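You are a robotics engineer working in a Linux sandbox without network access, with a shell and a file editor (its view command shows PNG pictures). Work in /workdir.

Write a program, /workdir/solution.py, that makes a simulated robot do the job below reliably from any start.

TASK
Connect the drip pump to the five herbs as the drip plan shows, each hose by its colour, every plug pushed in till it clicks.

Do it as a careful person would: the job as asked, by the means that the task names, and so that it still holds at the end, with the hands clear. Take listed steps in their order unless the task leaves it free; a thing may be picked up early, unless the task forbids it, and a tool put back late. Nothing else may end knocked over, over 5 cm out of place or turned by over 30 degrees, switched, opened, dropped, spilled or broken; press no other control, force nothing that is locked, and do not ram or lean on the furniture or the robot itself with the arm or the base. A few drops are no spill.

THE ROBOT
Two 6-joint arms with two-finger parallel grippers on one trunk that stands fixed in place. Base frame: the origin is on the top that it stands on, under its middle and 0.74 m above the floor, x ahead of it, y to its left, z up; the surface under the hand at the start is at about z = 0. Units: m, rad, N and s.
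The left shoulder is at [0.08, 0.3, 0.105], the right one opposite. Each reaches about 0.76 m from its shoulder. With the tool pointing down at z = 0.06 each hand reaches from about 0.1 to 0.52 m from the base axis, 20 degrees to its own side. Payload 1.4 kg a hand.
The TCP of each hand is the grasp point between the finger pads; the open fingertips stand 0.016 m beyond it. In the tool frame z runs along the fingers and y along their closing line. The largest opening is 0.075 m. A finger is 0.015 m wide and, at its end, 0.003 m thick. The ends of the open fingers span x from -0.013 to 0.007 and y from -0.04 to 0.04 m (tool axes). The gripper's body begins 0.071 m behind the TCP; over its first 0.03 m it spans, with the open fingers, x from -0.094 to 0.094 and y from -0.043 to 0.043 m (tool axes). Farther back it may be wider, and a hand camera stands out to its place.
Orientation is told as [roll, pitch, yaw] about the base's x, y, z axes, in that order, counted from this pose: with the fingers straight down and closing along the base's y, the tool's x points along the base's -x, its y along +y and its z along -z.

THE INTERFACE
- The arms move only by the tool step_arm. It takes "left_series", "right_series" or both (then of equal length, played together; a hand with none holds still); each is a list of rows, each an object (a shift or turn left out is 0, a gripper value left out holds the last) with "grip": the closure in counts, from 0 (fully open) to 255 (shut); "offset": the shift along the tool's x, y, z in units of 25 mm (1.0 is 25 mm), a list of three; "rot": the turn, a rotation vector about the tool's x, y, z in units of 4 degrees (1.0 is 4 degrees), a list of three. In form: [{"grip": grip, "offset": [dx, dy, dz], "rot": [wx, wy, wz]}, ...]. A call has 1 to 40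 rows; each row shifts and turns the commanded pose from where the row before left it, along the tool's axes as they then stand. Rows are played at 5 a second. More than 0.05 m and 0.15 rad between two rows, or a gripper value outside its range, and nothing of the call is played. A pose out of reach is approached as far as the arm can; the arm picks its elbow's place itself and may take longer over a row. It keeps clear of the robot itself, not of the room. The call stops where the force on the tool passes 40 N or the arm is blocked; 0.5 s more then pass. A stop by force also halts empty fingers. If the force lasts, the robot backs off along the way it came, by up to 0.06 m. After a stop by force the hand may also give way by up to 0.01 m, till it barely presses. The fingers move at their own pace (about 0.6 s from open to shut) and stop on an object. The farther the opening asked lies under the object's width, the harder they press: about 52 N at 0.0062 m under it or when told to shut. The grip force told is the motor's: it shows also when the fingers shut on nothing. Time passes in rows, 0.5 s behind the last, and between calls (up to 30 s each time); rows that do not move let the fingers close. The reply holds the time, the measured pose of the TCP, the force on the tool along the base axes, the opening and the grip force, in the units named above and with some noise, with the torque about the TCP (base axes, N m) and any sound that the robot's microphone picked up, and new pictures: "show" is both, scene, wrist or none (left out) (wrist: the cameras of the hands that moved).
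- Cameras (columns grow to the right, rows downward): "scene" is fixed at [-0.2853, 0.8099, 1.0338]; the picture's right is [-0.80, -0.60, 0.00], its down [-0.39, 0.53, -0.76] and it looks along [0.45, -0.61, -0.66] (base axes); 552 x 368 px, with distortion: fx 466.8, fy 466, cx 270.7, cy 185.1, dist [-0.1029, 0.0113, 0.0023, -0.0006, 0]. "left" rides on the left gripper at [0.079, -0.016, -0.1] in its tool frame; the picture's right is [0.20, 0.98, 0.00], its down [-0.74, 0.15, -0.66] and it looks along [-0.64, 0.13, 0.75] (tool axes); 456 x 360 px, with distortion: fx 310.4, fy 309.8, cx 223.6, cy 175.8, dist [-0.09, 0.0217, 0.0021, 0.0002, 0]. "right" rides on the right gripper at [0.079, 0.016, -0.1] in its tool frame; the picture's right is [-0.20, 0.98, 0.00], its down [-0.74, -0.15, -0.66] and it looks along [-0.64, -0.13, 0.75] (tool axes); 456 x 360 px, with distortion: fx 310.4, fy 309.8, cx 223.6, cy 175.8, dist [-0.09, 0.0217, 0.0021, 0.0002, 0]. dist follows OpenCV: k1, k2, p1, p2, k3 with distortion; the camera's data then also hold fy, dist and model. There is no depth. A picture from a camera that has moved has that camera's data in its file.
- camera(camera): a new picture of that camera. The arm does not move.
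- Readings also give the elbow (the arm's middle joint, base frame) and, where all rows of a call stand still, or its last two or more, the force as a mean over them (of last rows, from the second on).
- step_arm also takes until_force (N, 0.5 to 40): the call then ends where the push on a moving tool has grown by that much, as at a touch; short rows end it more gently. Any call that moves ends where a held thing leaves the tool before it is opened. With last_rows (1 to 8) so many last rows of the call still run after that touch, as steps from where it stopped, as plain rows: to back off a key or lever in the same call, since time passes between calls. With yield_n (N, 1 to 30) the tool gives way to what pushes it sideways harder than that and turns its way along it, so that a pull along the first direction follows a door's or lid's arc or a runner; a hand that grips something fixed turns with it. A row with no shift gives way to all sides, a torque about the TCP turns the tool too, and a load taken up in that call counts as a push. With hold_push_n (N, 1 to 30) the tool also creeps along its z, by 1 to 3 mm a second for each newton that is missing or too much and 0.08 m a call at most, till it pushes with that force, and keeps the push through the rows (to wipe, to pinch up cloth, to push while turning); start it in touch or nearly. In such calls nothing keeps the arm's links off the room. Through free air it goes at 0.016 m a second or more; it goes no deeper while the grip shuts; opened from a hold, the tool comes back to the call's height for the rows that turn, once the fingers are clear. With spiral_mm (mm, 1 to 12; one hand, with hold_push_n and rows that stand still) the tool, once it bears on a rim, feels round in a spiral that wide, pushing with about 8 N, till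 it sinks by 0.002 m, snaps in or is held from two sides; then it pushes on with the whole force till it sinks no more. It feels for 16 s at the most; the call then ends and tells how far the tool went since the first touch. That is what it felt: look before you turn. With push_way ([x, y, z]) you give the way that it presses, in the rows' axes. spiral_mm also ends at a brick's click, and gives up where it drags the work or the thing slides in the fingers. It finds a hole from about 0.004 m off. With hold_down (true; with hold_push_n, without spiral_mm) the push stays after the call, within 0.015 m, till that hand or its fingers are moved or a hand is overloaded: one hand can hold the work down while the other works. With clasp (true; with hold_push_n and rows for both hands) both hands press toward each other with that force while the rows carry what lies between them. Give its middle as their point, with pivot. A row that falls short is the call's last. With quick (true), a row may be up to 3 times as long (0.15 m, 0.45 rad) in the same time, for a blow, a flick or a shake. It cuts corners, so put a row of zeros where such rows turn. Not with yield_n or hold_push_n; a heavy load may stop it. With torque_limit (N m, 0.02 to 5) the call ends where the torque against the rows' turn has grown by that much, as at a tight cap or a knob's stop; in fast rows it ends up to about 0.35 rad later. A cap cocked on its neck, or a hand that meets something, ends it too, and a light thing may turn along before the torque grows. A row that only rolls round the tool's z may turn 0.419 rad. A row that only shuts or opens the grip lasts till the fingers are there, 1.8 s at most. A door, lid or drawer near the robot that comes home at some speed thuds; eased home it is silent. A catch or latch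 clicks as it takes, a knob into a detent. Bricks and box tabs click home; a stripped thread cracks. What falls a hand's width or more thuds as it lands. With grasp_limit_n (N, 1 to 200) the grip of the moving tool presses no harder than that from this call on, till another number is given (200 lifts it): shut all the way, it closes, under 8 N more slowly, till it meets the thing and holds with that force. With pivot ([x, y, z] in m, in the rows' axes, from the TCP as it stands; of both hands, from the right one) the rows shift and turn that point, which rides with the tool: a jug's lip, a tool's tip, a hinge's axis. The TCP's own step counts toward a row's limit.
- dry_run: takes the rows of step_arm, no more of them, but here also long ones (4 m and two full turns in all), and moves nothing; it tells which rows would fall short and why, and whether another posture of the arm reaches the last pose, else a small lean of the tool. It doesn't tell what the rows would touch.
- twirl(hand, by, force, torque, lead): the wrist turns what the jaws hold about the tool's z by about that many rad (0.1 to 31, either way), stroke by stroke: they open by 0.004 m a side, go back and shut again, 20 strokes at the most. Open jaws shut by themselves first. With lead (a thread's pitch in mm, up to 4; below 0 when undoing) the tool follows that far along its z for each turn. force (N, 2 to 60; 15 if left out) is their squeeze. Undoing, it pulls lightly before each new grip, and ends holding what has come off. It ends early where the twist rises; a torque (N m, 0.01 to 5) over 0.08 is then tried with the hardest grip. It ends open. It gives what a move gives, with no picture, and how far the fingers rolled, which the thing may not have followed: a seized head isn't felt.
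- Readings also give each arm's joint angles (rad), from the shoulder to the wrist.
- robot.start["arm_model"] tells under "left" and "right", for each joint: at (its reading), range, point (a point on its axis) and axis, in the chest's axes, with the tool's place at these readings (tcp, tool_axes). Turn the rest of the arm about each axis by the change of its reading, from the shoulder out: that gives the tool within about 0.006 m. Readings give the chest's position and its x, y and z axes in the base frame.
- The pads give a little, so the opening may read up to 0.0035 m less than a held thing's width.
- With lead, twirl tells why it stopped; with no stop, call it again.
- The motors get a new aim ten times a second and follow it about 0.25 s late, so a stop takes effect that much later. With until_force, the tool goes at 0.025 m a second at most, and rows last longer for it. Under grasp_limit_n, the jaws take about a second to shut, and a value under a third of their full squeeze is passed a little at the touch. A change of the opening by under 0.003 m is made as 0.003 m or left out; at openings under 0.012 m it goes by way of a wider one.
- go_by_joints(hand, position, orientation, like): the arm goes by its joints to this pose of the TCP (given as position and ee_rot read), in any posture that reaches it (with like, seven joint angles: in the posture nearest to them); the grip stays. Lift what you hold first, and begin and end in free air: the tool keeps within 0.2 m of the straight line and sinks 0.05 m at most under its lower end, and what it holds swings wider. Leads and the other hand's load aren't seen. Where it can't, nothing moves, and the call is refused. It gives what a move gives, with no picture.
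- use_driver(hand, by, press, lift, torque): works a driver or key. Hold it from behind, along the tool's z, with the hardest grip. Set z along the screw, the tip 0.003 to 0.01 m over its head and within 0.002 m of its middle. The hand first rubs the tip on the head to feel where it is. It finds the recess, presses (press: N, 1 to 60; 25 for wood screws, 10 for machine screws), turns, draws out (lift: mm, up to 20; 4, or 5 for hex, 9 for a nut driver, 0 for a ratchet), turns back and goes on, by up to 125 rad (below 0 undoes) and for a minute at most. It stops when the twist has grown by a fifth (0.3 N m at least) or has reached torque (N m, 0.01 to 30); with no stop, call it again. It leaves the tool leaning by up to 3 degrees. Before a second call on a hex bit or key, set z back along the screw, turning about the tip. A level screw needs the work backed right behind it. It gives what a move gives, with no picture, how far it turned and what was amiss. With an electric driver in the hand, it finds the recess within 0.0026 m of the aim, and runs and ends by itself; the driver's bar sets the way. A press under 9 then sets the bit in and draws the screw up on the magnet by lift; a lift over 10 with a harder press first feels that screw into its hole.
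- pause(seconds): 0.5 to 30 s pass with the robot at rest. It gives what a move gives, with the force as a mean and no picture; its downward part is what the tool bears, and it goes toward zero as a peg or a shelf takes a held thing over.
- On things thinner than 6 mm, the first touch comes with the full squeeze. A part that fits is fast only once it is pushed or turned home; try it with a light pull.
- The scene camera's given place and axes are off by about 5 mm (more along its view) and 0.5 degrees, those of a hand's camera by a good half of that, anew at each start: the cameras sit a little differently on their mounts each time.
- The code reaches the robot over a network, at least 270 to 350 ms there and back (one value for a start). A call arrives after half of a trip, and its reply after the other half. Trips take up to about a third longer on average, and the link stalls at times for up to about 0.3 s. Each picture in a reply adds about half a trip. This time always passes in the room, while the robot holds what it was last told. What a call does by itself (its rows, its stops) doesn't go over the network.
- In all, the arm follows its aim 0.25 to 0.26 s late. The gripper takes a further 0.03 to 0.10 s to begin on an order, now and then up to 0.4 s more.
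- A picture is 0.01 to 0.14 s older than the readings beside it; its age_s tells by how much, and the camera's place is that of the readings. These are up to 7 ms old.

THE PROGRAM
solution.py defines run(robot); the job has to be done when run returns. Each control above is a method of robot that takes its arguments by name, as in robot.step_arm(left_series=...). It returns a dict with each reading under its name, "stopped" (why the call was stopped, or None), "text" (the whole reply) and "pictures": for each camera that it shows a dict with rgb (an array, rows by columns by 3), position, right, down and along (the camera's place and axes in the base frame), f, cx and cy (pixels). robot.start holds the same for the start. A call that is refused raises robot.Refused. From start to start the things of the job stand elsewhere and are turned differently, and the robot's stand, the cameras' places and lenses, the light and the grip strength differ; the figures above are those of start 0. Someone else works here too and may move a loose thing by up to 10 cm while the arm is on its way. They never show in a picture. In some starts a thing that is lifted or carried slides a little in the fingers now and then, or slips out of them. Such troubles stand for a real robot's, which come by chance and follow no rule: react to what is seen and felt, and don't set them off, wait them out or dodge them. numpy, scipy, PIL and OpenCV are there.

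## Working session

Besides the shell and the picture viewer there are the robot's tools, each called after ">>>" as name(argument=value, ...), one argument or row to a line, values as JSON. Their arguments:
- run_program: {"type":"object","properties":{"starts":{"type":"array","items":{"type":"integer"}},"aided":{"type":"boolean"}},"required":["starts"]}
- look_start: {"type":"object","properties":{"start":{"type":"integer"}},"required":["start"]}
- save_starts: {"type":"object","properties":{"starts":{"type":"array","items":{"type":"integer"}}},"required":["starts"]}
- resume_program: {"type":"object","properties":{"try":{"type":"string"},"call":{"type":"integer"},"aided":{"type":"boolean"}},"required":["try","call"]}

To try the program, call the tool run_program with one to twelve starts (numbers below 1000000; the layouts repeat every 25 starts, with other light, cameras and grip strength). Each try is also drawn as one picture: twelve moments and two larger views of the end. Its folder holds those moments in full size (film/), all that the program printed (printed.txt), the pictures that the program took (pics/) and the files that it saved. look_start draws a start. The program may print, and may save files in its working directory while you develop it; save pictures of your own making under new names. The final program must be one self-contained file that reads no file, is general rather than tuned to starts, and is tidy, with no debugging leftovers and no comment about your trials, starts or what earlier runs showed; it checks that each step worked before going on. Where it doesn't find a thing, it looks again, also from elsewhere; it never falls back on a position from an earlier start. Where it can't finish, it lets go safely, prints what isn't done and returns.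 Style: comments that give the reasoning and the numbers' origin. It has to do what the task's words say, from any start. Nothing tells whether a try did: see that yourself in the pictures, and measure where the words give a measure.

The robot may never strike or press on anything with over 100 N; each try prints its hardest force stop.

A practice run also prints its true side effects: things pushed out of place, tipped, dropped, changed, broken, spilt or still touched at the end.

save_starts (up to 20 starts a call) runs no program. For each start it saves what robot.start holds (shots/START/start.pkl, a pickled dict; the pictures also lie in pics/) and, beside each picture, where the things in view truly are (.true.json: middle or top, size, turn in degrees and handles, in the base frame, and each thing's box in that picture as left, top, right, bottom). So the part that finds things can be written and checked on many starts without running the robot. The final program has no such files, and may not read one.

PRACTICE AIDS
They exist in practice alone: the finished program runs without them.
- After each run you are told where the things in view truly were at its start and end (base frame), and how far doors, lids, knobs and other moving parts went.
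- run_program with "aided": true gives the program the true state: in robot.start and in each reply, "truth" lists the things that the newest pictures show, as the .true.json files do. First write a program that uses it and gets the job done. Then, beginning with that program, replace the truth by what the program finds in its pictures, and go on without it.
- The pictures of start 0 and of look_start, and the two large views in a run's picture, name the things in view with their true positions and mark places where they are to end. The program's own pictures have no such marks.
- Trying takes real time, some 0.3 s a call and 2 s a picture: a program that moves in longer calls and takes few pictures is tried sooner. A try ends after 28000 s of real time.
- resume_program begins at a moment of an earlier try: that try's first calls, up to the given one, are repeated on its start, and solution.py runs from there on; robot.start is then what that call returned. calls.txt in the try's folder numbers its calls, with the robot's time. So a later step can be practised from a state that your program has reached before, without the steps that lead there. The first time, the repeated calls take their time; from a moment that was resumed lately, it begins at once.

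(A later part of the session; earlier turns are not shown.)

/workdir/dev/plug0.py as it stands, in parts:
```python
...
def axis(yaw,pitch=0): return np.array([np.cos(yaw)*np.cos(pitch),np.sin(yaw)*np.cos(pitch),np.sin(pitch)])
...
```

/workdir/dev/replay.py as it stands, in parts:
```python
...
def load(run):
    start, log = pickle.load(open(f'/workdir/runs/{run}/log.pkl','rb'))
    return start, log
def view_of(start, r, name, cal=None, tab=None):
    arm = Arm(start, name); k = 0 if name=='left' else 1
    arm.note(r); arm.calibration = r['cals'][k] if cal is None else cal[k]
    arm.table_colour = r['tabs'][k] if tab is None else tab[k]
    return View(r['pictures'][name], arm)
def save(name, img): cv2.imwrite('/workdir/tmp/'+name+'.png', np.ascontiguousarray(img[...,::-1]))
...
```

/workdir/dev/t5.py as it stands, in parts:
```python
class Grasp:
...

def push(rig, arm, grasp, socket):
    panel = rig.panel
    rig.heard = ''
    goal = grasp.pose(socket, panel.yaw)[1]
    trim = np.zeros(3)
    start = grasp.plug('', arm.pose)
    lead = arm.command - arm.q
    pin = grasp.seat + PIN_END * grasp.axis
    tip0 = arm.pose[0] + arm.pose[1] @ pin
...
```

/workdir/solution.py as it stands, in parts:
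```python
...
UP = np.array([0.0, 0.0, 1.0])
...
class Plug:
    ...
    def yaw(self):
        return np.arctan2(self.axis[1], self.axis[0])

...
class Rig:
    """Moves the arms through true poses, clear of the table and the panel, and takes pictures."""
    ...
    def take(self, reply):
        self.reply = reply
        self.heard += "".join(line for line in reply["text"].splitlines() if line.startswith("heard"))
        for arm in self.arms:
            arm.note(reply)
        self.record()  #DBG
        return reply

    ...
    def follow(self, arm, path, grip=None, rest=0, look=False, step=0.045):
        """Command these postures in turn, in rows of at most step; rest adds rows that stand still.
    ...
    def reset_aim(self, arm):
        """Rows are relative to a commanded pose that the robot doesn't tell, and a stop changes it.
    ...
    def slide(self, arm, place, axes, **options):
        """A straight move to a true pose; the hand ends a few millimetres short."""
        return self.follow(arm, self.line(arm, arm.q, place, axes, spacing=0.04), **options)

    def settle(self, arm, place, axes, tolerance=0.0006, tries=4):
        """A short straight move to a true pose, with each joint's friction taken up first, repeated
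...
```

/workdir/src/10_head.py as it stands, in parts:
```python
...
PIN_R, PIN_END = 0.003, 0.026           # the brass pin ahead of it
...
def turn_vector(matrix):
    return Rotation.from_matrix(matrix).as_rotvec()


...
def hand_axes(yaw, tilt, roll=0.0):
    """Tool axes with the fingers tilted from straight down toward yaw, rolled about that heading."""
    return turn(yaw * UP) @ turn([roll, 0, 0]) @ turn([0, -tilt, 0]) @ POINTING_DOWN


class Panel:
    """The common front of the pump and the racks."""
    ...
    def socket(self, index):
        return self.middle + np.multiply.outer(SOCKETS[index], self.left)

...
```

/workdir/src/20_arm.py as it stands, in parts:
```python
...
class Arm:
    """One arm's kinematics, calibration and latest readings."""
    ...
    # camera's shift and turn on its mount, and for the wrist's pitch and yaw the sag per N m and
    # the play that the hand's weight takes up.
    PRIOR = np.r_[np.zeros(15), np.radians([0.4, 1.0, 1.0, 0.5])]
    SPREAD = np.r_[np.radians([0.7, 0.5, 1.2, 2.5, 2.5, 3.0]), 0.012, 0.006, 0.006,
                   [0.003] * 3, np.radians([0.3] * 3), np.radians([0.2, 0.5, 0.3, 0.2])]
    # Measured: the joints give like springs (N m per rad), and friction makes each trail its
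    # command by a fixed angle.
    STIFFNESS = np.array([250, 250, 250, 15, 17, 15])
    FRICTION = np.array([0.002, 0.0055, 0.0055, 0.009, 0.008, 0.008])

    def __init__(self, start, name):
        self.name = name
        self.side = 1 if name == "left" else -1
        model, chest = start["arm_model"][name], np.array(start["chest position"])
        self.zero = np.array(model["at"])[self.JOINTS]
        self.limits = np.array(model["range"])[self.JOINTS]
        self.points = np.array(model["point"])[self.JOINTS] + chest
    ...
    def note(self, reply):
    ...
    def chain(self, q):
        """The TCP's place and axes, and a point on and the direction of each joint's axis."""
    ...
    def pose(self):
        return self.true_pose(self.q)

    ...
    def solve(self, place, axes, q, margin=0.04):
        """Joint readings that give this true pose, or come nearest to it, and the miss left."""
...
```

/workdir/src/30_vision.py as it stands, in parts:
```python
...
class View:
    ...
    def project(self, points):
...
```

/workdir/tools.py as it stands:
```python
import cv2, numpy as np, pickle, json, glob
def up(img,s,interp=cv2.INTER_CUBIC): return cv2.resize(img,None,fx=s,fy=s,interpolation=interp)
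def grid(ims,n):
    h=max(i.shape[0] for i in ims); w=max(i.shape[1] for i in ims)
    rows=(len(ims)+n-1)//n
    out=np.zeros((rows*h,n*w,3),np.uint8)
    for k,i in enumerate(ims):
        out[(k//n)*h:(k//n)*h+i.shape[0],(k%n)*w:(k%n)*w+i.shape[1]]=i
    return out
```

```bash
cd /workdir && cat > tmp/raw.py <<'E'
exec(open('/workdir/dev/replay.py').read())
start,log=load('018_start0')
for k,a,b,seat,tilt in ((0,44,60,[-2.6,1.1,17.4],43.3),(1,78,93,[7.1,-.2,12.4],42.6),(0,113,126,[.4,1.1,13.6],44.6)):
    arm=Arm(start,('left','right')[k]); arm.calibration=log[a]['cals'][k]; print(np.round(np.degrees(arm.calibration[15:19]),2))
    t=np.radians(tilt); pin=np.array(seat)/1000+PIN_END*np.array([-np.cos(t),0,np.sin(t)])
    P=Panel(*log[a]['panel']); idx={44:4,78:3,113:5}[a]
    for i in range(a,b):
        r=log[i]; arm.note(r); p,A=arm.pose
        _,_,pts,dirs=arm.chain(arm.q); tip=p+A@pin
        J=np.cross(dirs,tip-pts); tau=(r['commands'][k]-arm.q)*Arm.STIFFNESS
        print(i,r['tag'],np.round((tip-P.socket(idx))*1000,1),'rot',np.round(np.degrees(turn_vector(A@hand_axes(P.yaw,t).T)),1),'F',np.round(arm.force),'tau',np.round(tau,1))
    print(np.round(J[:,0],3))
E
python tmp/raw.py
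```

```text
[0.39 1.74 1.12 0.47]
44 aligned [-4.8 -1.1  1. ] rot [-0.1  0.4 -0.1] F [ 3. -6.  0.] tau [-0.7 -2.1  1.2 -0.1  0.2 -0.1]
45 aligned [-4.1  0.   1. ] rot [ 0.2  0.1 -0.2] F [ 3. -7.  0.] tau [-0.8 -2.6  1.8 -0.2  0.2 -0.1]
46 aligned [-4.1  0.   1. ] rot [ 0.2  0.1 -0.2] F [ 3. -7.  0.] tau [-0.8 -2.6  1.8 -0.2  0.2 -0.1]
47 pushed [5.9 3.2 3.9] rot [-0.1 -0.8  0.4] F [-6.  2. -2.] tau [-1.2  0.4 -2.5 -0.3  0.3 -0.2]
48 pushed [6.9 3.9 5.1] rot [ 0.5 -0.3 -0.2] F [-7.  0. -1.] tau [-2.5  0.7 -1.9 -0.8  0.9 -0.1]
49 pushed [7.7 4.8 5.2] rot [ 0.6 -0.4  0. ] F [-11.   4.   1.] tau [-3.1  0.7 -1.5 -1.3  1.5 -0.1]
50 pushed [8.3 5.4 5.6] rot [ 0.6 -0.7  0.2] F [-13.   4.   1.] tau [-3.7  0.8 -1.1 -1.8  2.1 -0. ]
51 pushed [9.  6.5 5.8] rot [ 0.9 -1.4  0.6] F [-18.   7.  -1.] tau [-4.5  0.5 -0.4 -2.3  2.6  0. ]
52 pushed [10.   7.8  6.3] rot [ 1.1 -2.2  1. ] F [-18.  -6.   6.] tau [-5.4  0.4 -0.3 -2.8  3.   0. ]
53 pushed [10.8  8.7  6.1] rot [ 1.1 -2.3  1.2] F [-25.   6.   1.] tau [-6.1  0.3  0.4 -3.3  3.6  0. ]
54 pushed [11.9  9.7  6.6] rot [ 1.4 -3.4  1.5] F [-25.  -5.   7.] tau [-7.5  0.1 -0.2 -3.6  3.9  0. ]
55 pushed [12.5 10.6  6.5] rot [ 1.4 -3.6  1.8] F [-35.  10.   1.] tau [-8.7  0.4 -1.1 -4.   4.3  0. ]
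56 pushed [13.3 11.9  6.8] rot [ 1.5 -4.5  2. ] F [-32.  -4.   9.] tau [-10.    1.5  -3.9  -4.3   4.7   0. ]
57 pushed [14.  12.9  7. ] rot [ 1.6 -4.5  2.4] F [-38.   2.   5.] tau [-10.8   1.2  -3.2  -4.8   5.2  -0. ]
58 pushed [7.  6.9 3. ] rot [ 1.1 -3.   0.8] F [-6.  2. -1.] tau [-13.4   1.1  -2.4  -5.3   6.3   0.1]
59 pushed [5.8 7.9 0.1] rot [ 0.1 -0.8  0.3] F [-2. -3. -1.] tau [ 1.5 -0.6  0.1 -0.3 -0.3 -0.1]
[-0.378 -0.029 -0.144 -0.119  0.117 -0.005]
[0.27 1.54 1.28 0.31]
78 aligned [-6.   0.7 -4.6] rot [-0.5  0.4  0.7] F [ 0. -0.  2.] tau [ 2.  -3.5  4.8 -0.3  0.1 -0.2]
79 aligned [-6.   0.7 -4.6] rot [-0.5  0.4  0.7] F [ 0. -0.  2.] tau [ 2.  -3.5  4.8 -0.3  0.1 -0.2]
80 pushed [ 3.  -0.7 -5.6] rot [0.2 0.3 0.3] F [-6. -2.  2.] tau [ 2.2 -2.6  2.8 -0.6  0.4 -0.2]
81 pushed [ 3.5 -0.7 -5.5] rot [-0.1  0.3  0.3] F [-9. -4.  1.] tau [ 2.1 -3.8  4.5 -1.3  0.9 -0.3]
82 pushed [ 3.8 -1.1 -5.5] rot [-0.2 -0.3  0.2] F [-5.  2.  0.] tau [ 1.7 -3.8  3.8 -1.8  1.3 -0.3]
83 pushed [ 4.2 -1.4 -5.1] rot [-0.4 -0.6  0. ] F [-7. -0.  1.] tau [ 1.6 -4.   4.1 -2.3  1.8 -0.3]
84 pushed [ 5.1 -1.9 -4.3] rot [-0.7 -1.3 -0.3] F [-10.   2.   1.] tau [ 0.7 -3.9  3.3 -2.8  2.1 -0.2]
85 pushed [ 5.6 -2.1 -4.3] rot [-0.8 -1.5 -0.3] F [-21.  -7.  -1.] tau [-0.  -3.5  2.  -3.2  2.5 -0.2]
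86 pushed [ 6.4 -2.8 -3.9] rot [-0.9 -1.6 -0.6] F [-16.   1.   3.] tau [-0.1 -3.3  1.7 -3.8  2.9 -0.2]
87 pushed [ 6.9 -3.4 -3.8] rot [-1.1 -1.9 -0.8] F [-19.   3.   5.] tau [-0.5 -3.   1.  -4.2  3.3 -0.2]
88 pushed [ 7.9 -3.8 -3.7] rot [-1.3 -2.3 -1. ] F [-29.  -4.   1.] tau [-1.  -3.2  0.7 -4.7  3.7 -0.1]
89 pushed [ 8.3 -4.2 -3.3] rot [-1.5 -2.6 -1.4] F [-29.  -4.   1.] tau [-2.  -3.2  0.6 -5.3  4.  -0.2]
90 pushed [ 8.9 -5.  -2.9] rot [-1.6 -3.  -1.6] F [-27.   2.   2.] tau [-2.5 -3.   0.1 -5.8  4.3 -0.2]
91 pushed [ 3.4 -2.2 -7.1] rot [-1.4 -1.8 -0.7] F [-4.  1. -1.] tau [-4.4 -3.1 -0.8 -6.4  5.1 -0.2]
92 pushed [ 2.2  1.1 -5.9] rot [ 0.  -1.9  0.4] F [ 3.  5. -0.] tau [ 1.8  0.7 -1.5 -0.  -0.4 -0. ]
[-0.255 -0.042 -0.22  -0.154  0.091 -0.01 ]
[0.39 1.74 1.12 0.47]
113 aligned [-1.9 -0.2  1.8] rot [ 0.2 -0.3 -1.5] F [ 1.  0. -3.] tau [ 4.3 11.3 -9.3  0.2 -0.1 -0.3]
114 aligned [-1.9 -0.2  1.8] rot [ 0.2 -0.3 -1.5] F [ 1.  0. -3.] tau [ 4.3 11.3 -9.3  0.2 -0.1 -0.3]
115 pushed [ 2.8 -1.1  3. ] rot [ 0.3  0.4 -1.4] F [-7. -0. -1.] tau [ 3.3 13.1 -9.1 -0.4 -0.3 -0.2]
116 pushed [3.1 0.1 2.1] rot [ 0.2  0.2 -1.3] F [-4. -1.  1.] tau [ 3.9 11.7 -9.2 -1.1 -0.5 -0.2]
117 pushed [ 3.7 -0.6  3.1] rot [ 0.1 -0.1 -1.5] F [-3.  1.  1.] tau [ 2.9 11.4 -8.5 -1.9 -0.8 -0.2]
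118 pushed [4.2 0.1 4.3] rot [-0.4 -0.9 -1.6] F [-5.  0. -1.] tau [ 5.  11.8 -9.8 -2.4 -0.7 -0.2]
119 pushed [ 5.1 -0.8  4.7] rot [-0.2 -1.1 -1.7] F [-14.   2.  -0.] tau [  4.2  11.6 -10.8  -3.1  -0.9  -0.2]
120 pushed [ 5.4 -0.4  5.6] rot [-0.3 -1.3 -1.8] F [-14.  -2.  -4.] tau [  5.1  12.3 -11.9  -3.7  -1.   -0.2]
121 pushed [ 6.  -0.6  6.4] rot [-0.3 -1.5 -2. ] F [-16.   0.  -5.] tau [  5.4  12.3 -12.3  -4.4  -1.1  -0.2]
122 pushed [ 6.5 -0.2  6.4] rot [-0.5 -1.6 -1.9] F [-23.  -4.  -3.] tau [  6.4  12.1 -13.1  -5.   -1.2  -0.2]
123 pushed [ 7.4 -0.7  7.1] rot [-0.5 -1.7 -2.1] F [-31.  -2.  -7.] tau [  6.3  11.6 -12.6  -5.8  -1.3  -0.3]
124 pushed [ 2.9 -0.7  3. ] rot [-0.8 -0.7 -1.8] F [-2. -0. -2.] tau [  7.1  11.9 -13.8  -6.8  -1.5  -0.3]
125 pushed [ 2.7 -3.8 -5.2] rot [-0.4  2.1 -2.7] F [-9. -0. -1.] tau [-0.2  1.5 -2.2 -0.4 -0.1 -0. ]
[ 0.071 -0.058 -0.307 -0.21  -0.031  0.003]
```

```bash
cd /workdir
sed -i 's/FRICTION = np.array(\[0.002, 0.0055, 0.0055, 0.009, 0.008, 0.008\])/FRICTION = np.array([0.0007, 0.002, 0.0015, 0.007, 0.007, 0.007])/' src/20_arm.py
cat > dev/t_restore.py <<'E'
def restore(robot, run, call):
    start, log = pickle.load(open(f'/workdir/runs/{run}/log.pkl', 'rb'))
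    class R: pass
    R.start = start
    rig = Rig(R); rig.robot = robot
    r = log[call - 1]
    assert abs(r['time'] - robot.start['time']) < 30, (r['time'], robot.start['time'])
    for k, a in enumerate(rig.arms):
        a.calibration, a.table_colour = r['cals'][k], r['tabs'][k]
        a.note(robot.start); a.aim, a.command, a.slack = r['aims'][k], r['commands'][k], r['slacks'][k]
    rig.panel = Panel(*r['panel']); rig.start = start; rig.reply = robot.start
    rig.log = log[:call]
    return rig
def truth(rig, name, near):
    T = [np.array(t['centre']) for t in rig.reply.get('truth', []) if t['name'] == name]
    return np.round(min(T, key=lambda c: np.linalg.norm(c - near)) * 1000, 1) if T else None
E
python - <<'E'
s=open('/workdir/dev/t5.py').read()
s=s[:s.index('def push(')]
open('/workdir/dev/t_grasp.py','w').write(s)
E
cat > dev/t7.py <<'E'
def run(robot):
    rig = restore(robot, '018_start0', 43)
    arm = rig.arms[0]; panel = rig.panel
    t = np.radians(43.3)
    grasp = Grasp(np.array([-0.0026, 0.0011, 0.0174]), np.array([-np.cos(t), 0, np.sin(t)]))
    target = panel.socket(4) + [0, 0, 0.0014]
    pin = grasp.seat + PIN_END * grasp.axis
    def tip(): return np.round((arm.pose[0] + arm.pose[1] @ pin - target) * 1000, 1)
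    def at(d, y, z): return grasp.pose(target + (d * 0.001 - PIN_END) * panel.inward + y * 0.001 * panel.left + z * 0.001 * UP, panel.yaw)
    try:
        for y, z in ((0, -14), (0, 0), (0, 2), (0, -2), (2, 0), (-2, 0), (0, 3.5), (0, -3.5), (3.5, 0), (-3.5, 0), (0, 0)):
            rig.tag = 'before'
            rig.settle(arm, *at(-3, y, z))
            a = tip()
            lead = arm.command - arm.q
            q0 = arm.q
            out = []
            for d in (3, 8, 13):
                q = arm.solve(*at(d, y, z), arm.q)[0]
                if d == 3: lead = lead + Arm.FRICTION * np.sign(q - q0) - arm.slack; path = [q0 + lead]
                else: path = []
                rig.tag = 'in'
                rig.follow(arm, path + [q + lead], rest=2, step=0.003, look=d == 13)
                out.append(tip())
            print('PECK', y, z, 'from', a, '->', *out, 'F', np.round(arm.force), 'truth', truth(rig, 'green plug', target), rig.heard)
            q = arm.solve(*at(-8, y, z), arm.q)[0]
            rig.tag = 'out'
            rig.follow(arm, [q + lead], rest=1, step=0.008)
            print('  out', tip())
    finally:
        pickle.dump((rig.start, rig.log), open('log.pkl', 'wb'))
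E
cat src/[1-5]*.py dev/t_restore.py dev/t_grasp.py dev/t7.py > solution.py; python -c "import solution"
```

```text
(no output)
```

>>> resume_program(
  try="018_start0",
  call=43,
  aided=true,
)

```text
start 0: the program ran to its end; ended at 280 s after 87 calls; force stops 0; side effects: drip green hose b is still touched; picture: runs/020_start0/film.png
truly, at the start (base frame, m): blue hose middle [0.397, -0.14, 0.004]; blue plug middle [0.401, -0.375, 0.008], turned 39.0 degrees; yellow hose middle [0.17, 0.051, 0.004]; yellow plug middle [0.205, 0.283, 0.008], turned 23.0 degrees; yellow plug middle [0.136, -0.181, 0.008], turned 41.0 degrees; red hose middle [0.372, -0.038, 0.004]; red plug middle [0.364, 0.196, 0.008], turned 111.0 degrees; red plug middle [0.381, -0.272, 0.008], turned 20.0 degrees; white hose middle [0.224, -0.104, 0.004]; white plug middle [0.238, 0.13, 0.008], turned 12.0 degrees; white plug middle [0.211, -0.339, 0.008], turned 6.0 degrees; green hose middle [0.32, -0.032, 0.004]; green plug middle [0.305, 0.202, 0.008], turned 11.0 degrees; green plug middle [0.333, -0.267, 0.008], turned 15.0 degrees
truly, at the end (base frame, m): blue hose middle [0.397, -0.14, 0.004]; blue plug middle [0.393, 0.094, 0.008], turned 40.0 degrees; blue plug middle [0.401, -0.375, 0.008], turned 39.0 degrees; yellow hose middle [0.17, 0.051, 0.004]; yellow plug middle [0.205, 0.283, 0.008], turned 23.0 degrees; yellow plug middle [0.136, -0.181, 0.008], turned 41.0 degrees; red hose middle [0.372, -0.038, 0.004]; red plug middle [0.364, 0.196, 0.008], turned 111.0 degrees; white hose middle [0.219, -0.103, 0.004]; white plug middle [0.236, 0.131, 0.008], turned -8.0 degrees; white plug middle [0.211, -0.337, 0.008], turned -3.0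 degrees; green hose middle [0.27, 0.054, 0.014]; green plug middle [0.305, 0.261, 0.008], turned -29.0 degrees; green plug middle [0.394, -0.08, 0.047], turned -156.0 degrees
  2.  1.]
      settle [-0.6  0.9 -0.5] [ 0.4  0.  -0.1] [-3.  6. -1.]
PECK 2 0 from [-2.4  1.1  0.5] -> [2.8 1.9 0.1] [ 5.3  2.5 -1.8] [ 7.3  1.3 -4.5] F [-5.  7. -2.] truth [409. -80.  49.] 
  out [-8.5 -0.8 -5.4]
      settle [ 2.  -1.1  0.5] [-0.1 -0.3  0. ] [-0.  2. -3.]
      settle [-0.4 -0.3 -1.9] [ 0.1  0.3 -0.3] [-2.  5. -1.]
      settle [-1.   1.1 -1.3] [ 0.4  0.3 -0.1] [-1.  1.  2.]
      settle [0.6 1.2 0.7] [-0.1  0.   0. ] [-2.  5. -1.]
PECK -2 0 from [-3.6 -3.1 -0.7] -> [ 3.9  0.6 -0.7] [ 5.4 -1.1 -0.4] [ 6.1 -0.3 -3. ] F [-7.  5.  1.] truth [407. -82.  51.] 
  out [-8.1 -1.6 -4.6]
      settle [ 0.5  1.6 -0.8] [ 0.3  0.2 -0.1] [-0.  0. -3.]
      settle [-0.3  0.6 -0.7] [ 0.3  0.2 -0.3] [ 3. -5. -1.]
      settle [-0.1 -0.2 -0.8] [ 0.2  0.1 -0.2] [-2.  3. -2.]
      settle [-0.4 -2.9  1.6] [-0.5 -0.2 -0.1] [ 1. -4.  1.]
PECK 0 3.5 from [-2.7  3.1  1.8] -> [ 3.8 -4.   7.3] [ 5.4 -4.   5.2] [ 5.7 -3.6  2.3] F [-8.  7.  0.] truth [406. -85.  56.] 
  out [-9.2 -5.3  0.3]
      settle [ 0.9 -0.5  0.6] [ 0.1 -0.1 -0.1] [ 2. -5. -0.]
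      settle [-0.3  0.9 -0.5] [ 0.4  0.3 -0.1] [ 2. -5. -0.]
      settle [-0.5 -0.3 -1.8] [-0.   0.1 -0.3] [-1.  3. -2.]
      settle [-0.7  0.  -0.9] [ 0.1  0.1 -0.2] [-3.  4. -0.]
PECK 0 -3.5 from [-2.3  0.1 -2.5] -> [ 3.9 -0.1 -2. ] [ 7.1  0.8 -4.4] [ 8.9  1.4 -4.8] F [-7.  8. -1.] truth [410. -80.  49.] 
  out [-4.6 -3.2 -4.8]
      settle [ 1.8 -0.2  2. ] [-0.2 -0.7  0.2] [ 0. -1. -3.]
      settle [ 1.7 -0.5 -0.7] [-0.  -0.2 -0.3] [ 3. -6.  0.]
      settle [ 0.1  0.2 -0.2] [0.  0.2 0.2] [ 2. -4.  0.]
PECK 3.5 0 from [-3.1  3.1  0.3] -> [3.7 3.9 3.1] [5.3 4.4 1.1] [ 5.7  4.6 -0.8] F [-7.  6. -0.] truth [406. -77.  53.] 
  out [-8.6  6.  -2.9]
      settle [-1.2  2.9 -4.4] [ 0.9  0.2 -0. ] [-2.  7. -1.]
      settle [0.5 1.2 0.1] [-0.   0.3 -0.1] [0. 0. 1.]
      settle [-0.2 -0.5  0.5] [-0.1  0.2 -0.2] [ 1. -2.  1.]
      settle [-0.1  0.3 -0.6] [-0.   0.2 -0.1] [-2.  5. -1.]
PECK -3.5 0 from [-2.9 -3.7  0.8] -> [ 1.4 -2.3 -1.6] [ 5.  -4.9 -2.5] [ 5.5 -5.1 -3.9] F [-7.  7. -1.] truth [406. -86.  50.] 
  out [-10.5  -7.   -6.7]
      settle [-0.4 -0.7 -1.5] [ 0.5  0.  -0.3] [ 1. -1. -1.]
      settle [ 0.3  0.1 -1.9] [-0.1  0.4 -0.3] [-2.  6. -1.]
      settle [-1.4 -0.8 -0.5] [ 0.2  0.1 -0.3] [ 0. -1.  1.]
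      settle [0.5 0.2 0.8] [ 0.2 -0.1  0.1] [ 0. -1.  1.]
PECK 0 0 from [-3.6 -0.3 -0.9] -> [3.1 0.2 1.1] [ 5.3  0.1 -0.4] [ 5.6  0.5 -2.5] F [-6.  6. -1.] truth [407. -81.  51.] 
  out [-10.5  -0.9  -5. ]
```

```bash
cd /workdir; cat runs/020_start0/printed.txt
```

```text
      settle [2.  1.1 0.6] [-0.  -0.5  0.1] [ 2. -6. -0.]
      settle [-0.9  0.7 -0.5] [ 0.1  0.1 -0.2] [ 3. -7. -0.]
      settle [ 0.7 -0.5 -0.1] [0.2 0.2 0. ] [ 3. -7. -0.]
      settle [-1.2 -1.6 -0.2] [-0.2  0.1  0.1] [-2.  2. -2.]
PECK 0 -14 from [ -1.8   1.6 -13.7] -> [  3.3  -0.7 -10.6] [  4.6  -0.9 -13.7] [  5.5  -0.2 -16. ] F [-7.  7. -0.] truth [406. -82.  38.] 
  out [-10.7  -0.3 -17.9]
      settle [-1.7  3.3 -0.3] [0.6 0.3 0. ] [ 0. -1. -3.]
      settle [-0.7  1.  -1.2] [ 0.3 -0.   0. ] [ 3. -7. -0.]
      settle [ 1.7 -1.9  1.3] [-0.2 -0.2  0. ] [ 3. -6. -0.]
      settle [ 0.6  0.2 -0.7] [ 0.1 -0.   0.1] [-1.  4. -2.]
PECK 0 0 from [-3.6 -0.3  0.7] -> [2.1 0.4 1.5] [5.2 0.4 1. ] [ 5.9  0.1 -2.6] F [-9.  7. -0.] truth [407. -81.  51.] 
  out [-6.9 -0.8 -3.1]
      settle [-0.9  1.5 -2.3] [0.3 0.2 0. ] [ 1. -2. -1.]
      settle [ 1.5 -0.8  1.8] [-0.1 -0.1  0.1] [ 3. -7. -0.]
      settle [-0.6 -1.1  0.6] [ 0.1 -0.  -0.1] [-1.  1. -2.]
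      settle [ 0.8  1.1 -2.2] [ 0.   0.2 -0.1] [-2.  5. -1.]
PECK 0 2 from [-3.8 -1.   4.3] -> [2.1 0.8 3.5] [ 5.4 -1.2  2.9] [ 5.8 -1.6 -0.4] F [-7.  6. -0.] truth [406. -83.  53.] 
  out [-9.2 -2.9 -1.5]
      settle [ 0.5 -0.5 -1.2] [ 0.2 -0.1 -0.1] [ 3. -7.  0.]
      settle [-0.4  0.7 -0.9] [ 0.4  0.2 -0.1] [ 0. -1.  0.]
      settle [-0.7  0.1 -1.2] [ 0.2  0.1 -0.2] [-3.  5. -1.]
      settle [ 0.9 -1.3  0.9] [-0.1 -0.2 -0. ] [ 0. -1.  1.]
PECK 0 -2 from [-3.9  1.4 -3.1] -> [ 3.3 -0.6  0.8] [ 5.5  0.3 -2.5] [ 8.7  1.1 -4.7] F [-6.  7. -0.] truth [410. -80.  49.] 
  out [-4.2 -4.3 -5. ]
      settle [ 2.1 -1.8  0.6] [-0.1 -0.3 -0.2] [ 2. -4. -1.]
      settle [-0.2  0.3 -3. ] [ 0.4  0.  -0.2] [-3.  4. -1.]
      settle [ 0.9 -0.1  0.4] [ 0.2 -0.  -0.1] [-1.  2.  1.]
      settle [-0.6  0.9 -0.5] [ 0.4  0.  -0.1] [-3.  6. -1.]
PECK 2 0 from [-2.4  1.1  0.5] -> [2.8 1.9 0.1] [ 5.3  2.5 -1.8] [ 7.3  1.3 -4.5] F [-5.  7. -2.] truth [409. -80.  49.] 
  out [-8.5 -0.8 -5.4]
      settle [ 2.  -1.1  0.5] [-0.1 -0.3  0. ] [-0.  2. -3.]
      settle [-0.4 -0.3 -1.9] [ 0.1  0.3 -0.3] [-2.  5. -1.]
      settle [-1.   1.1 -1.3] [ 0.4  0.3 -0.1] [-1.  1.  2.]
      settle [0.6 1.2 0.7] [-0.1  0.   0. ] [-2.  5. -1.]
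PECK -2 0 from [-3.6 -3.1 -0.7] -> [ 3.9  0.6 -0.7] [ 5.4 -1.1 -0.4] [ 6.1 -0.3 -3. ] F [-7.  5.  1.] truth [407. -82.  51.] 
  out [-8.1 -1.6 -4.6]
      settle [ 0.5  1.6 -0.8] [ 0.3  0.2 -0.1] [-0.  0. -3.]
      settle [-0.3  0.6 -0.7] [ 0.3  0.2 -0.3] [ 3. -5. -1.]
      settle [-0.1 -0.2 -0.8] [ 0.2  0.1 -0.2] [-2.  3. -2.]
      settle [-0.4 -2.9  1.6] [-0.5 -0.2 -0.1] [ 1. -4.  1.]
PECK 0 3.5 from [-2.7  3.1  1.8] -> [ 3.8 -4.   7.3] [ 5.4 -4.   5.2] [ 5.7 -3.6  2.3] F [-8.  7.  0.] truth [406. -85.  56.] 
  out [-9.2 -5.3  0.3]
      settle [ 0.9 -0.5  0.6] [ 0.1 -0.1 -0.1] [ 2. -5. -0.]
      settle [-0.3  0.9 -0.5] [ 0.4  0.3 -0.1] [ 2. -5. -0.]
      settle [-0.5 -0.3 -1.8] [-0.   0.1 -0.3] [-1.  3. -2.]
      settle [-0.7  0.  -0.9] [ 0.1  0.1 -0.2] [-3.  4. -0.]
PECK 0 -3.5 from [-2.3  0.1 -2.5] -> [ 3.9 -0.1 -2. ] [ 7.1  0.8 -4.4] [ 8.9  1.4 -4.8] F [-7.  8. -1.] truth [410. -80.  49.] 
  out [-4.6 -3.2 -4.8]
      settle [ 1.8 -0.2  2. ] [-0.2 -0.7  0.2] [ 0. -1. -3.]
      settle [ 1.7 -0.5 -0.7] [-0.  -0.2 -0.3] [ 3. -6.  0.]
      settle [ 0.1  0.2 -0.2] [0.  0.2 0.2] [ 2. -4.  0.]
PECK 3.5 0 from [-3.1  3.1  0.3] -> [3.7 3.9 3.1] [5.3 4.4 1.1] [ 5.7  4.6 -0.8] F [-7.  6. -0.] truth [406. -77.  53.] 
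  out [-8.6  6.  -2.9]
      settle [-1.2  2.9 -4.4] [ 0.9  0.2 -0. ] [-2.  7. -1.]
      settle [0.5 1.2 0.1] [-0.   0.3 -0.1] [0. 0. 1.]
      settle [-0.2 -0.5  0.5] [-0.1  0.2 -0.2] [ 1. -2.  1.]
      settle [-0.1  0.3 -0.6] [-0.   0.2 -0.1] [-2.  5. -1.]
PECK -3.5 0 from [-2.9 -3.7  0.8] -> [ 1.4 -2.3 -1.6] [ 5.  -4.9 -2.5] [ 5.5 -5.1 -3.9] F [-7.  7. -1.] truth [406. -86.  50.] 
  out [-10.5  -7.   -6.7]
      settle [-0.4 -0.7 -1.5] [ 0.5  0.  -0.3] [ 1. -1. -1.]
      settle [ 0.3  0.1 -1.9] [-0.1  0.4 -0.3] [-2.  6. -1.]
      settle [-1.4 -0.8 -0.5] [ 0.2  0.1 -0.3] [ 0. -1.  1.]
      settle [0.5 0.2 0.8] [ 0.2 -0.1  0.1] [ 0. -1.  1.]
PECK 0 0 from [-3.6 -0.3 -0.9] -> [3.1 0.2 1.1] [ 5.3  0.1 -0.4] [ 5.6  0.5 -2.5] F [-6.  6. -1.] truth [407. -81.  51.] 
  out [-10.5  -0.9  -5. ]
```

```bash
cd /workdir && cat > dev/t7.py <<'E'
def run(robot):
    rig = restore(robot, '018_start0', 43)
    arm = rig.arms[0]; panel = rig.panel
    t = np.radians(43.3)
    grasp = Grasp(np.array([-0.0026, 0.0011, 0.0174]), np.array([-np.cos(t), 0, np.sin(t)]))
    target = panel.socket(4) + [0.004, 0.0012, -0.0003]
    pin = grasp.seat + PIN_END * grasp.axis
    goal = grasp.pose(target, panel.yaw)[1]
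    def tip(): return np.round((arm.pose[0] + arm.pose[1] @ pin - target) * 1000, 1)
    def tw(): return np.round(np.degrees(turn_vector(arm.pose[1] @ goal.T)), 1)
    def at(d, y, z): return grasp.pose(target + (d * 0.001 - PIN_END) * panel.inward + y * 0.001 * panel.left + z * 0.001 * UP, panel.yaw)
    try:
        for y, z, push, mm in ((0, -14, 8, 4), (0, 0, 8, 4), (0, 2.5, 8, 4), (0, -2.5, 8, 4), (2.5, 0, 8, 4), (-2.5, 0, 8, 4), (0, 2.5, 3, 4), (0, -2.5, 3, 4), (2.5, 0, 3, 4), (-2.5, 0, 3, 4), (0, 2.5, 8, 7), (0, -2.5, 8, 7), (2.5, 0, 8, 7), (-2.5, 0, 8, 7)):
            rig.tag = 'before'
            rig.reset_aim(arm)
            rig.settle(arm, *at(-4, y, z), tolerance=0.001, tries=3)
            a = tip(); t0 = rig.reply['time']
            rig.tag = 'in'
            r = rig.take(robot.step_arm(left_series=[{}] * 3, hold_push_n=push, spiral_mm=mm, push_way=grasp.axis.tolist(), show='wrist'))
            print('SPIRAL', y, z, push, mm, 'from', a, '->', tip(), tw(), 'F', np.round(arm.force), 'truth', truth(rig, 'green plug', target), rig.heard, 'dt %.1f' % (r['time'] - t0))
            print('   ', [l for l in r['text'].split('\n') if not l.startswith(('left', 'right', 'chest', 'time', 'truth'))], r['stopped'])
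            rig.tag = 'out'
            rig.reset_aim(arm)
            print('  relaxed', tip(), tw())
            place, axes = arm.pose
            for back in (0.015, 0.012, 0.012):
                rig.slide(arm, arm.pose[0] - back * panel.inward, goal, rest=1, step=0.008)
                if tip()[0] < -4: break
            print('  out', tip())
    finally:
        pickle.dump((rig.start, rig.log), open('log.pkl', 'wb'))
E
cat src/[1-5]*.py dev/t_restore.py dev/t_grasp.py dev/t7.py | grep -v 'print("      settle' > solution.py; python -c "import solution"
```

```text
(no output)
```

>>> resume_program(
  try="018_start0",
  call=43,
  aided=true,
)

```text
start 0: the program ran to its end; ended at 396 s after 92 calls; force stops 0; side effects: drip green hose b is still touched; picture: runs/021_start0/film.png
truly, at the start (base frame, m): blue hose middle [0.397, -0.14, 0.004]; blue plug middle [0.401, -0.375, 0.008], turned 39.0 degrees; yellow hose middle [0.17, 0.051, 0.004]; yellow plug middle [0.205, 0.283, 0.008], turned 23.0 degrees; yellow plug middle [0.136, -0.181, 0.008], turned 41.0 degrees; red hose middle [0.372, -0.038, 0.004]; red plug middle [0.364, 0.196, 0.008], turned 111.0 degrees; red plug middle [0.381, -0.272, 0.008], turned 20.0 degrees; white hose middle [0.224, -0.104, 0.004]; white plug middle [0.238, 0.13, 0.008], turned 12.0 degrees; white plug middle [0.211, -0.339, 0.008], turned 6.0 degrees; green hose middle [0.32, -0.032, 0.004]; green plug middle [0.305, 0.202, 0.008], turned 11.0 degrees; green plug middle [0.333, -0.267, 0.008], turned 15.0 degrees
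truly, at the end (base frame, m): blue hose middle [0.397, -0.14, 0.004]; blue plug middle [0.393, 0.094, 0.008], turned 40.0 degrees; blue plug middle [0.401, -0.375, 0.008], turned 39.0 degrees; yellow hose middle [0.17, 0.051, 0.004]; yellow plug middle [0.205, 0.283, 0.008], turned 23.0 degrees; yellow plug middle [0.136, -0.181, 0.008], turned 41.0 degrees; red hose middle [0.372, -0.038, 0.004]; red plug middle [0.364, 0.196, 0.008], turned 111.0 degrees; white hose middle [0.217, -0.103, 0.004]; white plug middle [0.227, 0.131, 0.008], turned -6.0 degrees; white plug middle [0.211, -0.337, 0.008], turned -3.0 degrees; green hose middle [0.271, 0.058, 0.016]; green plug middle [0.294, 0.27, 0.008], turned -25.0 degrees; green plug middle [0.399, -0.076, 0.048], turned -107.0 degrees
l went since the first touch: [0.0074, -0.0008, -0.0048]', 'stopped in row 3 (left hand): it sank and bears again, or is held from two sides; the commanded pose is now the measured one'] stopped in row 3 (left hand): it sank and bears again, or is held from two sides; the commanded pose is now the measured one
  relaxed [ 7.5 -0.6 -2.5] [ 0.1  3.7 -1.4]
  out [-5.9 -0.9 -2.5]
SPIRAL -2.5 0 3 4 from [-3.7 -2.9  0.2] -> [ 8.   0.  -2.5] [ 1.3  4.9 -1.3] F [-6.  4. -2.] truth [414. -79.  51.]  dt 11.0
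    ['the left tool went since the first touch: [0.0078, 0.0042, -0.0004]', 'stopped in row 3 (left hand): it sank and bears again, or is held from two sides; the commanded pose is now the measured one'] stopped in row 3 (left hand): it sank and bears again, or is held from two sides; the commanded pose is now the measured one
  relaxed [ 7.5 -0.3 -2.6] [ 1.3  4.9 -1.4]
  out [-5.6 -1.  -3. ]
SPIRAL 0 2.5 8 7 from [-3.6 -0.1  3. ] -> [4.5 0.2 0.7] [-0.5 10.2 -4.2] F [-11.   2.  -1.] truth [406. -81.  55.]  dt 18.0
    ['the left tool went since the first touch: [0.0017, 0.0015, -0.0007]'] None
  relaxed [ 1.  -2.2 -1.3] [-0.8 10.9 -4.8]
  out [-13.4   3.3   2.2]
SPIRAL 0 -2.5 8 7 from [-2.6 -0.5 -1.6] -> [10.3 -0.  -2.7] [ 1.9  3.8 -1.6] F [-10.   6.   3.] truth [416. -79.  50.]  dt 8.1
    ['the left tool went since the first touch: [0.0055, 0.0003, 0.0015]', 'stopped in row 3 (left hand): it sank and bears again, or is held from two sides; the commanded pose is now the measured one'] stopped in row 3 (left hand): it sank and bears again, or is held from two sides; the commanded pose is now the measured one
  relaxed [10.  -0.4 -2.6] [ 1.9  3.8 -1.7]
  out [ 5.5 -5.  -0.2]
SPIRAL 2.5 0 8 7 from [-15.    7.6  -1.3] -> [ 4.1 12.7  4.8] [ 2.9 13.8 -5. ] F [-10.   3.  -1.] truth [407. -68.  61.]  dt 14.5
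    ['the left tool went since the first touch: [0.0021, 0.0059, 0.0119]'] None
  relaxed [ 0.9 11.   4.2] [ 2.7 14.4 -5.5]
  out [-13.3  14.4   9.8]
SPIRAL -2.5 0 8 7 from [-4.1 -2.5  0.2] -> [ 7.1  0.1 -2. ] [ 5.4  8.4 -3.1] F [-11.   4.  -1.] truth [412. -79.  53.]  dt 15.7
    ['the left tool went since the first touch: [0.0071, 0.0045, 0.0035]', 'stopped in row 3 (left hand): it sank and bears again, or is held from two sides; the commanded pose is now the measured one'] stopped in row 3 (left hand): it sank and bears again, or is held from two sides; the commanded pose is now the measured one
  relaxed [ 6.1 -0.5 -2.2] [ 5.4  8.5 -3.2]
  out [-8.5  1.7 -1.7]
```

```bash
cd /workdir; cut -c1-420 runs/021_start0/printed.txt | head -48
```

```text
SPIRAL 0 -14 8 4 from [ -3.5   0.5 -13.8] -> [  4.   -1.7 -22.2] [ 2.1  8.1 -3.3] F [-11.   2.  -1.] truth [406. -83.  31.]  dt 15.9
    ['the left tool went since the first touch: [0.0012, -0.0046, -0.0075]'] None
  relaxed [  0.6  -4.3 -24. ] [ 2.   8.7 -3.9]
  out [-15.3  -1.3 -23.1]
SPIRAL 0 0 8 4 from [-3.8  0.3  0.1] -> [ 7.3 -0.1 -2.5] [ 0.3  4.4 -2.2] F [-8.  5. -2.] truth [413. -79.  50.]  dt 5.1
    ['the left tool went since the first touch: [0.0071, 0.0006, -0.0039]', 'stopped in row 3 (left hand): it sank and bears again, or is held from two sides; the commanded pose is now the measured one'] stopped in row 3 (left hand): it sank and bears again, or is held from two sides; the commanded pose is now the measured one
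  relaxed [ 6.8 -0.5 -2.6] [ 0.3  4.4 -2.4]
  out [-7.6 -0.7 -2.2]
SPIRAL 0 2.5 8 4 from [-4.6  0.4  2.7] -> [ 8.8  0.5 -2.9] [ 3.1  4.1 -1.5] F [-9.  6. -0.] truth [414. -79.  50.]  dt 6.3
    ['the left tool went since the first touch: [0.008, 0.0004, -0.0025]', 'stopped in row 3 (left hand): it sank and bears again, or is held from two sides; the commanded pose is now the measured one'] stopped in row 3 (left hand): it sank and bears again, or is held from two sides; the commanded pose is now the measured one
  relaxed [ 8.4  0.2 -2.8] [ 3.1  4.2 -1.6]
  out [ 3.2 -5.4 -0.8]
SPIRAL 0 -2.5 8 4 from [-13.2   3.5  -6.2] -> [  4.2  -0.1 -18.6] [ 4.8 12.3 -4.5] F [-11.   3.  -1.] truth [407. -81.  36.]  dt 17.9
    ['the left tool went since the first touch: [0.0016, -0.0045, -0.0091]'] None
  relaxed [  0.2  -2.5 -19.6] [ 4.6 12.8 -5.2]
  out [-14.6   2.  -17.1]
SPIRAL 2.5 0 8 4 from [-4.3  2.   0.4] -> [ 7.6 -0.1 -2.3] [-0.2  3.9 -2.1] F [-8.  4. -2.] truth [413. -79.  50.]  dt 5.0
    ['the left tool went since the first touch: [0.0071, -0.0013, -0.0029]', 'stopped in row 3 (left hand): it sank and bears again, or is held from two sides; the commanded pose is now the measured one'] stopped in row 3 (left hand): it sank and bears again, or is held from two sides; the commanded pose is now the measured one
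  relaxed [ 7.1 -0.5 -2.5] [-0.2  3.9 -2.2]
  out [-7.  -1.3 -2.3]
SPIRAL -2.5 0 8 4 from [-4.6 -2.4  0.3] -> [ 7.7  0.1 -2.5] [ 1.7  3.  -0.8] F [-8.  6.  1.] truth [413. -80.  50.]  dt 5.0
    ['the left tool went since the first touch: [0.0072, 0.0027, 0.0007]', 'stopped in row 3 (left hand): it sank and bears again, or is held from two sides; the commanded pose is now the measured one'] stopped in row 3 (left hand): it sank and bears again, or is held from two sides; the commanded pose is now the measured one
  relaxed [ 7.4 -0.3 -2.5] [ 1.7  3.  -0.9]
  out [-6.2 -1.7 -2.7]
SPIRAL 0 2.5 3 4 from [-3.6  0.2  4. ] -> [ 7.9 -0.2 -2.5] [ 0.6  4.3 -1.4] F [-6.  3. -1.] truth [413. -79.  51.]  dt 10.8
    ['the left tool went since the first touch: [0.0077, 0.0016, -0.0059]', 'stopped in row 3 (left hand): it sank and bears again, or is held from two sides; the commanded pose is now the measured one'] stopped in row 3 (left hand): it sank and bears again, or is held from two sides; the commanded pose is now the measured one
  relaxed [ 7.4 -0.5 -2.6] [ 0.6  4.4 -1.4]
  out [-6.9 -1.3 -2.8]
SPIRAL 0 -2.5 3 4 from [-4.1 -0.5 -3.3] -> [ 7.5 -0.2 -1.9] [ 1.5  4.5 -1.6] F [-6.  4. -0.] truth [413. -79.  51.]  dt 11.2
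    ['the left tool went since the first touch: [0.0066, 0.0013, 0.0011]', 'stopped in row 3 (left hand): it sank and bears again, or is held from two sides; the commanded pose is now the measured one'] stopped in row 3 (left hand): it sank and bears again, or is held from two sides; the commanded pose is now the measured one
  relaxed [ 7.1 -0.5 -2.3] [ 1.5  4.5 -1.7]
  out [-7.7  0.1 -3. ]
SPIRAL 2.5 0 3 4 from [-3.9  2.7  0.5] -> [ 7.9 -0.3 -2.5] [ 0.2  3.7 -1.3] F [-6.  3. -0.] truth [413. -79.  50.]  dt 7.9
    ['the left tool went since the first touch: [0.0074, -0.0008, -0.0048]', 'stopped in row 3 (left hand): it sank and bears again, or is held from two sides; the commanded pose is now the measured one'] stopped in row 3 (left hand): it sank and bears again, or is held from two sides; the commanded pose is now the measured one
  relaxed [ 7.5 -0.6 -2.5] [ 0.1  3.7 -1.4]
  out [-5.9 -0.9 -2.5]
SPIRAL -2.5 0 3 4 from [-3.7 -2.9  0.2] -> [ 8.   0.  -2.5] [ 1.3  4.9 -1.3] F [-6.  4. -2.] truth [414. -79.  51.]  dt 11.0
    ['the left tool went since the first touch: [0.0078, 0.0042, -0.0004]', 'stopped in row 3 (left hand): it sank and bears again, or is held from two sides; the commanded pose is now the measured one'] stopped in row 3 (left hand): it sank and bears again, or is held from two sides; the commanded pose is now the measured one
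  relaxed [ 7.5 -0.3 -2.6] [ 1.3  4.9 -1.4]
  out [-5.6 -1.  -3. ]
SPIRAL 0 2.5 8 7 from [-3.6 -0.1  3. ] -> [4.5 0.2 0.7] [-0.5 10.2 -4.2] F [-11.   2.  -1.] truth [406. -81.  55.]  dt 18.0
    ['the left tool went since the first touch: [0.0017, 0.0015, -0.0007]'] None
  relaxed [ 1.  -2.2 -1.3] [-0.8 10.9 -4.8]
  out [-13.4   3.3   2.2]
SPIRAL 0 -2.5 8 7 from [-2.6 -0.5 -1.6] -> [10.3 -0.  -2.7] [ 1.9  3.8 -1.6] F [-10.   6.   3.] truth [416. -79.  50.]  dt 8.1
    ['the left tool went since the first touch: [0.0055, 0.0003, 0.0015]', 'stopped in row 3 (left hand): it sank and bears again, or is held from two sides; the commanded pose is now the measured one'] stopped in row 3 (left hand): it sank and bears again, or is held from two sides; the commanded pose is now the measured one
  relaxed [10.  -0.4 -2.6] [ 1.9  3.8 -1.7]
  out [ 5.5 -5.  -0.2]
```

```bash
cd /workdir
python - <<'E'
exec(open('/workdir/dev/replay.py').read())
ims=[]
for run in ('007_start0','007_start3','007_start14'):
    start,log=load(run)
    for r in log:
        if r['tag']=='plan':
            for n,p in r['pictures'].items():
                k=0 if n=='left' else 1
                cal=[np.r_[c[:15],Arm.PRIOR[15:]] for c in log[-1]['cals']]
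                v=view_of(start,r,n,cal=cal,tab=log[-1]['tabs'])
                P=Panel(*log[-1]['panel'])
                u,z=np.meshgrid(np.arange(0.25,-0.25,-0.001),np.arange(0.5,0.18,-0.001))
                pts=P.middle*[1,1,0]+0.12*P.inward+u[...,None]*P.left+z[...,None]*UP
                px=v.project(pts.reshape(-1,3)).reshape(u.shape+(2,)).astype(np.float32)
                ims.append(cv2.remap(v.rgb,px,None,cv2.INTER_CUBIC)); print(run,n,np.round(log[-1]['panel'],3),np.round(v.place,3))
save('p',grid(ims,2))
E
```

```text
007_start0 left [ 0.418 -0.005 -0.006] [0.1   0.097 0.236]
007_start0 right [ 0.418 -0.005 -0.006] [0.107 0.028 0.233]
007_start3 left [ 0.424 -0.049 -0.   ] [0.103 0.091 0.24 ]
007_start3 right [ 0.424 -0.049 -0.   ] [0.105 0.054 0.241]
007_start14 left [0.418 0.002 0.003] [0.101 0.072 0.24 ]
007_start14 right [0.418 0.002 0.003] [0.099 0.024 0.234]
```

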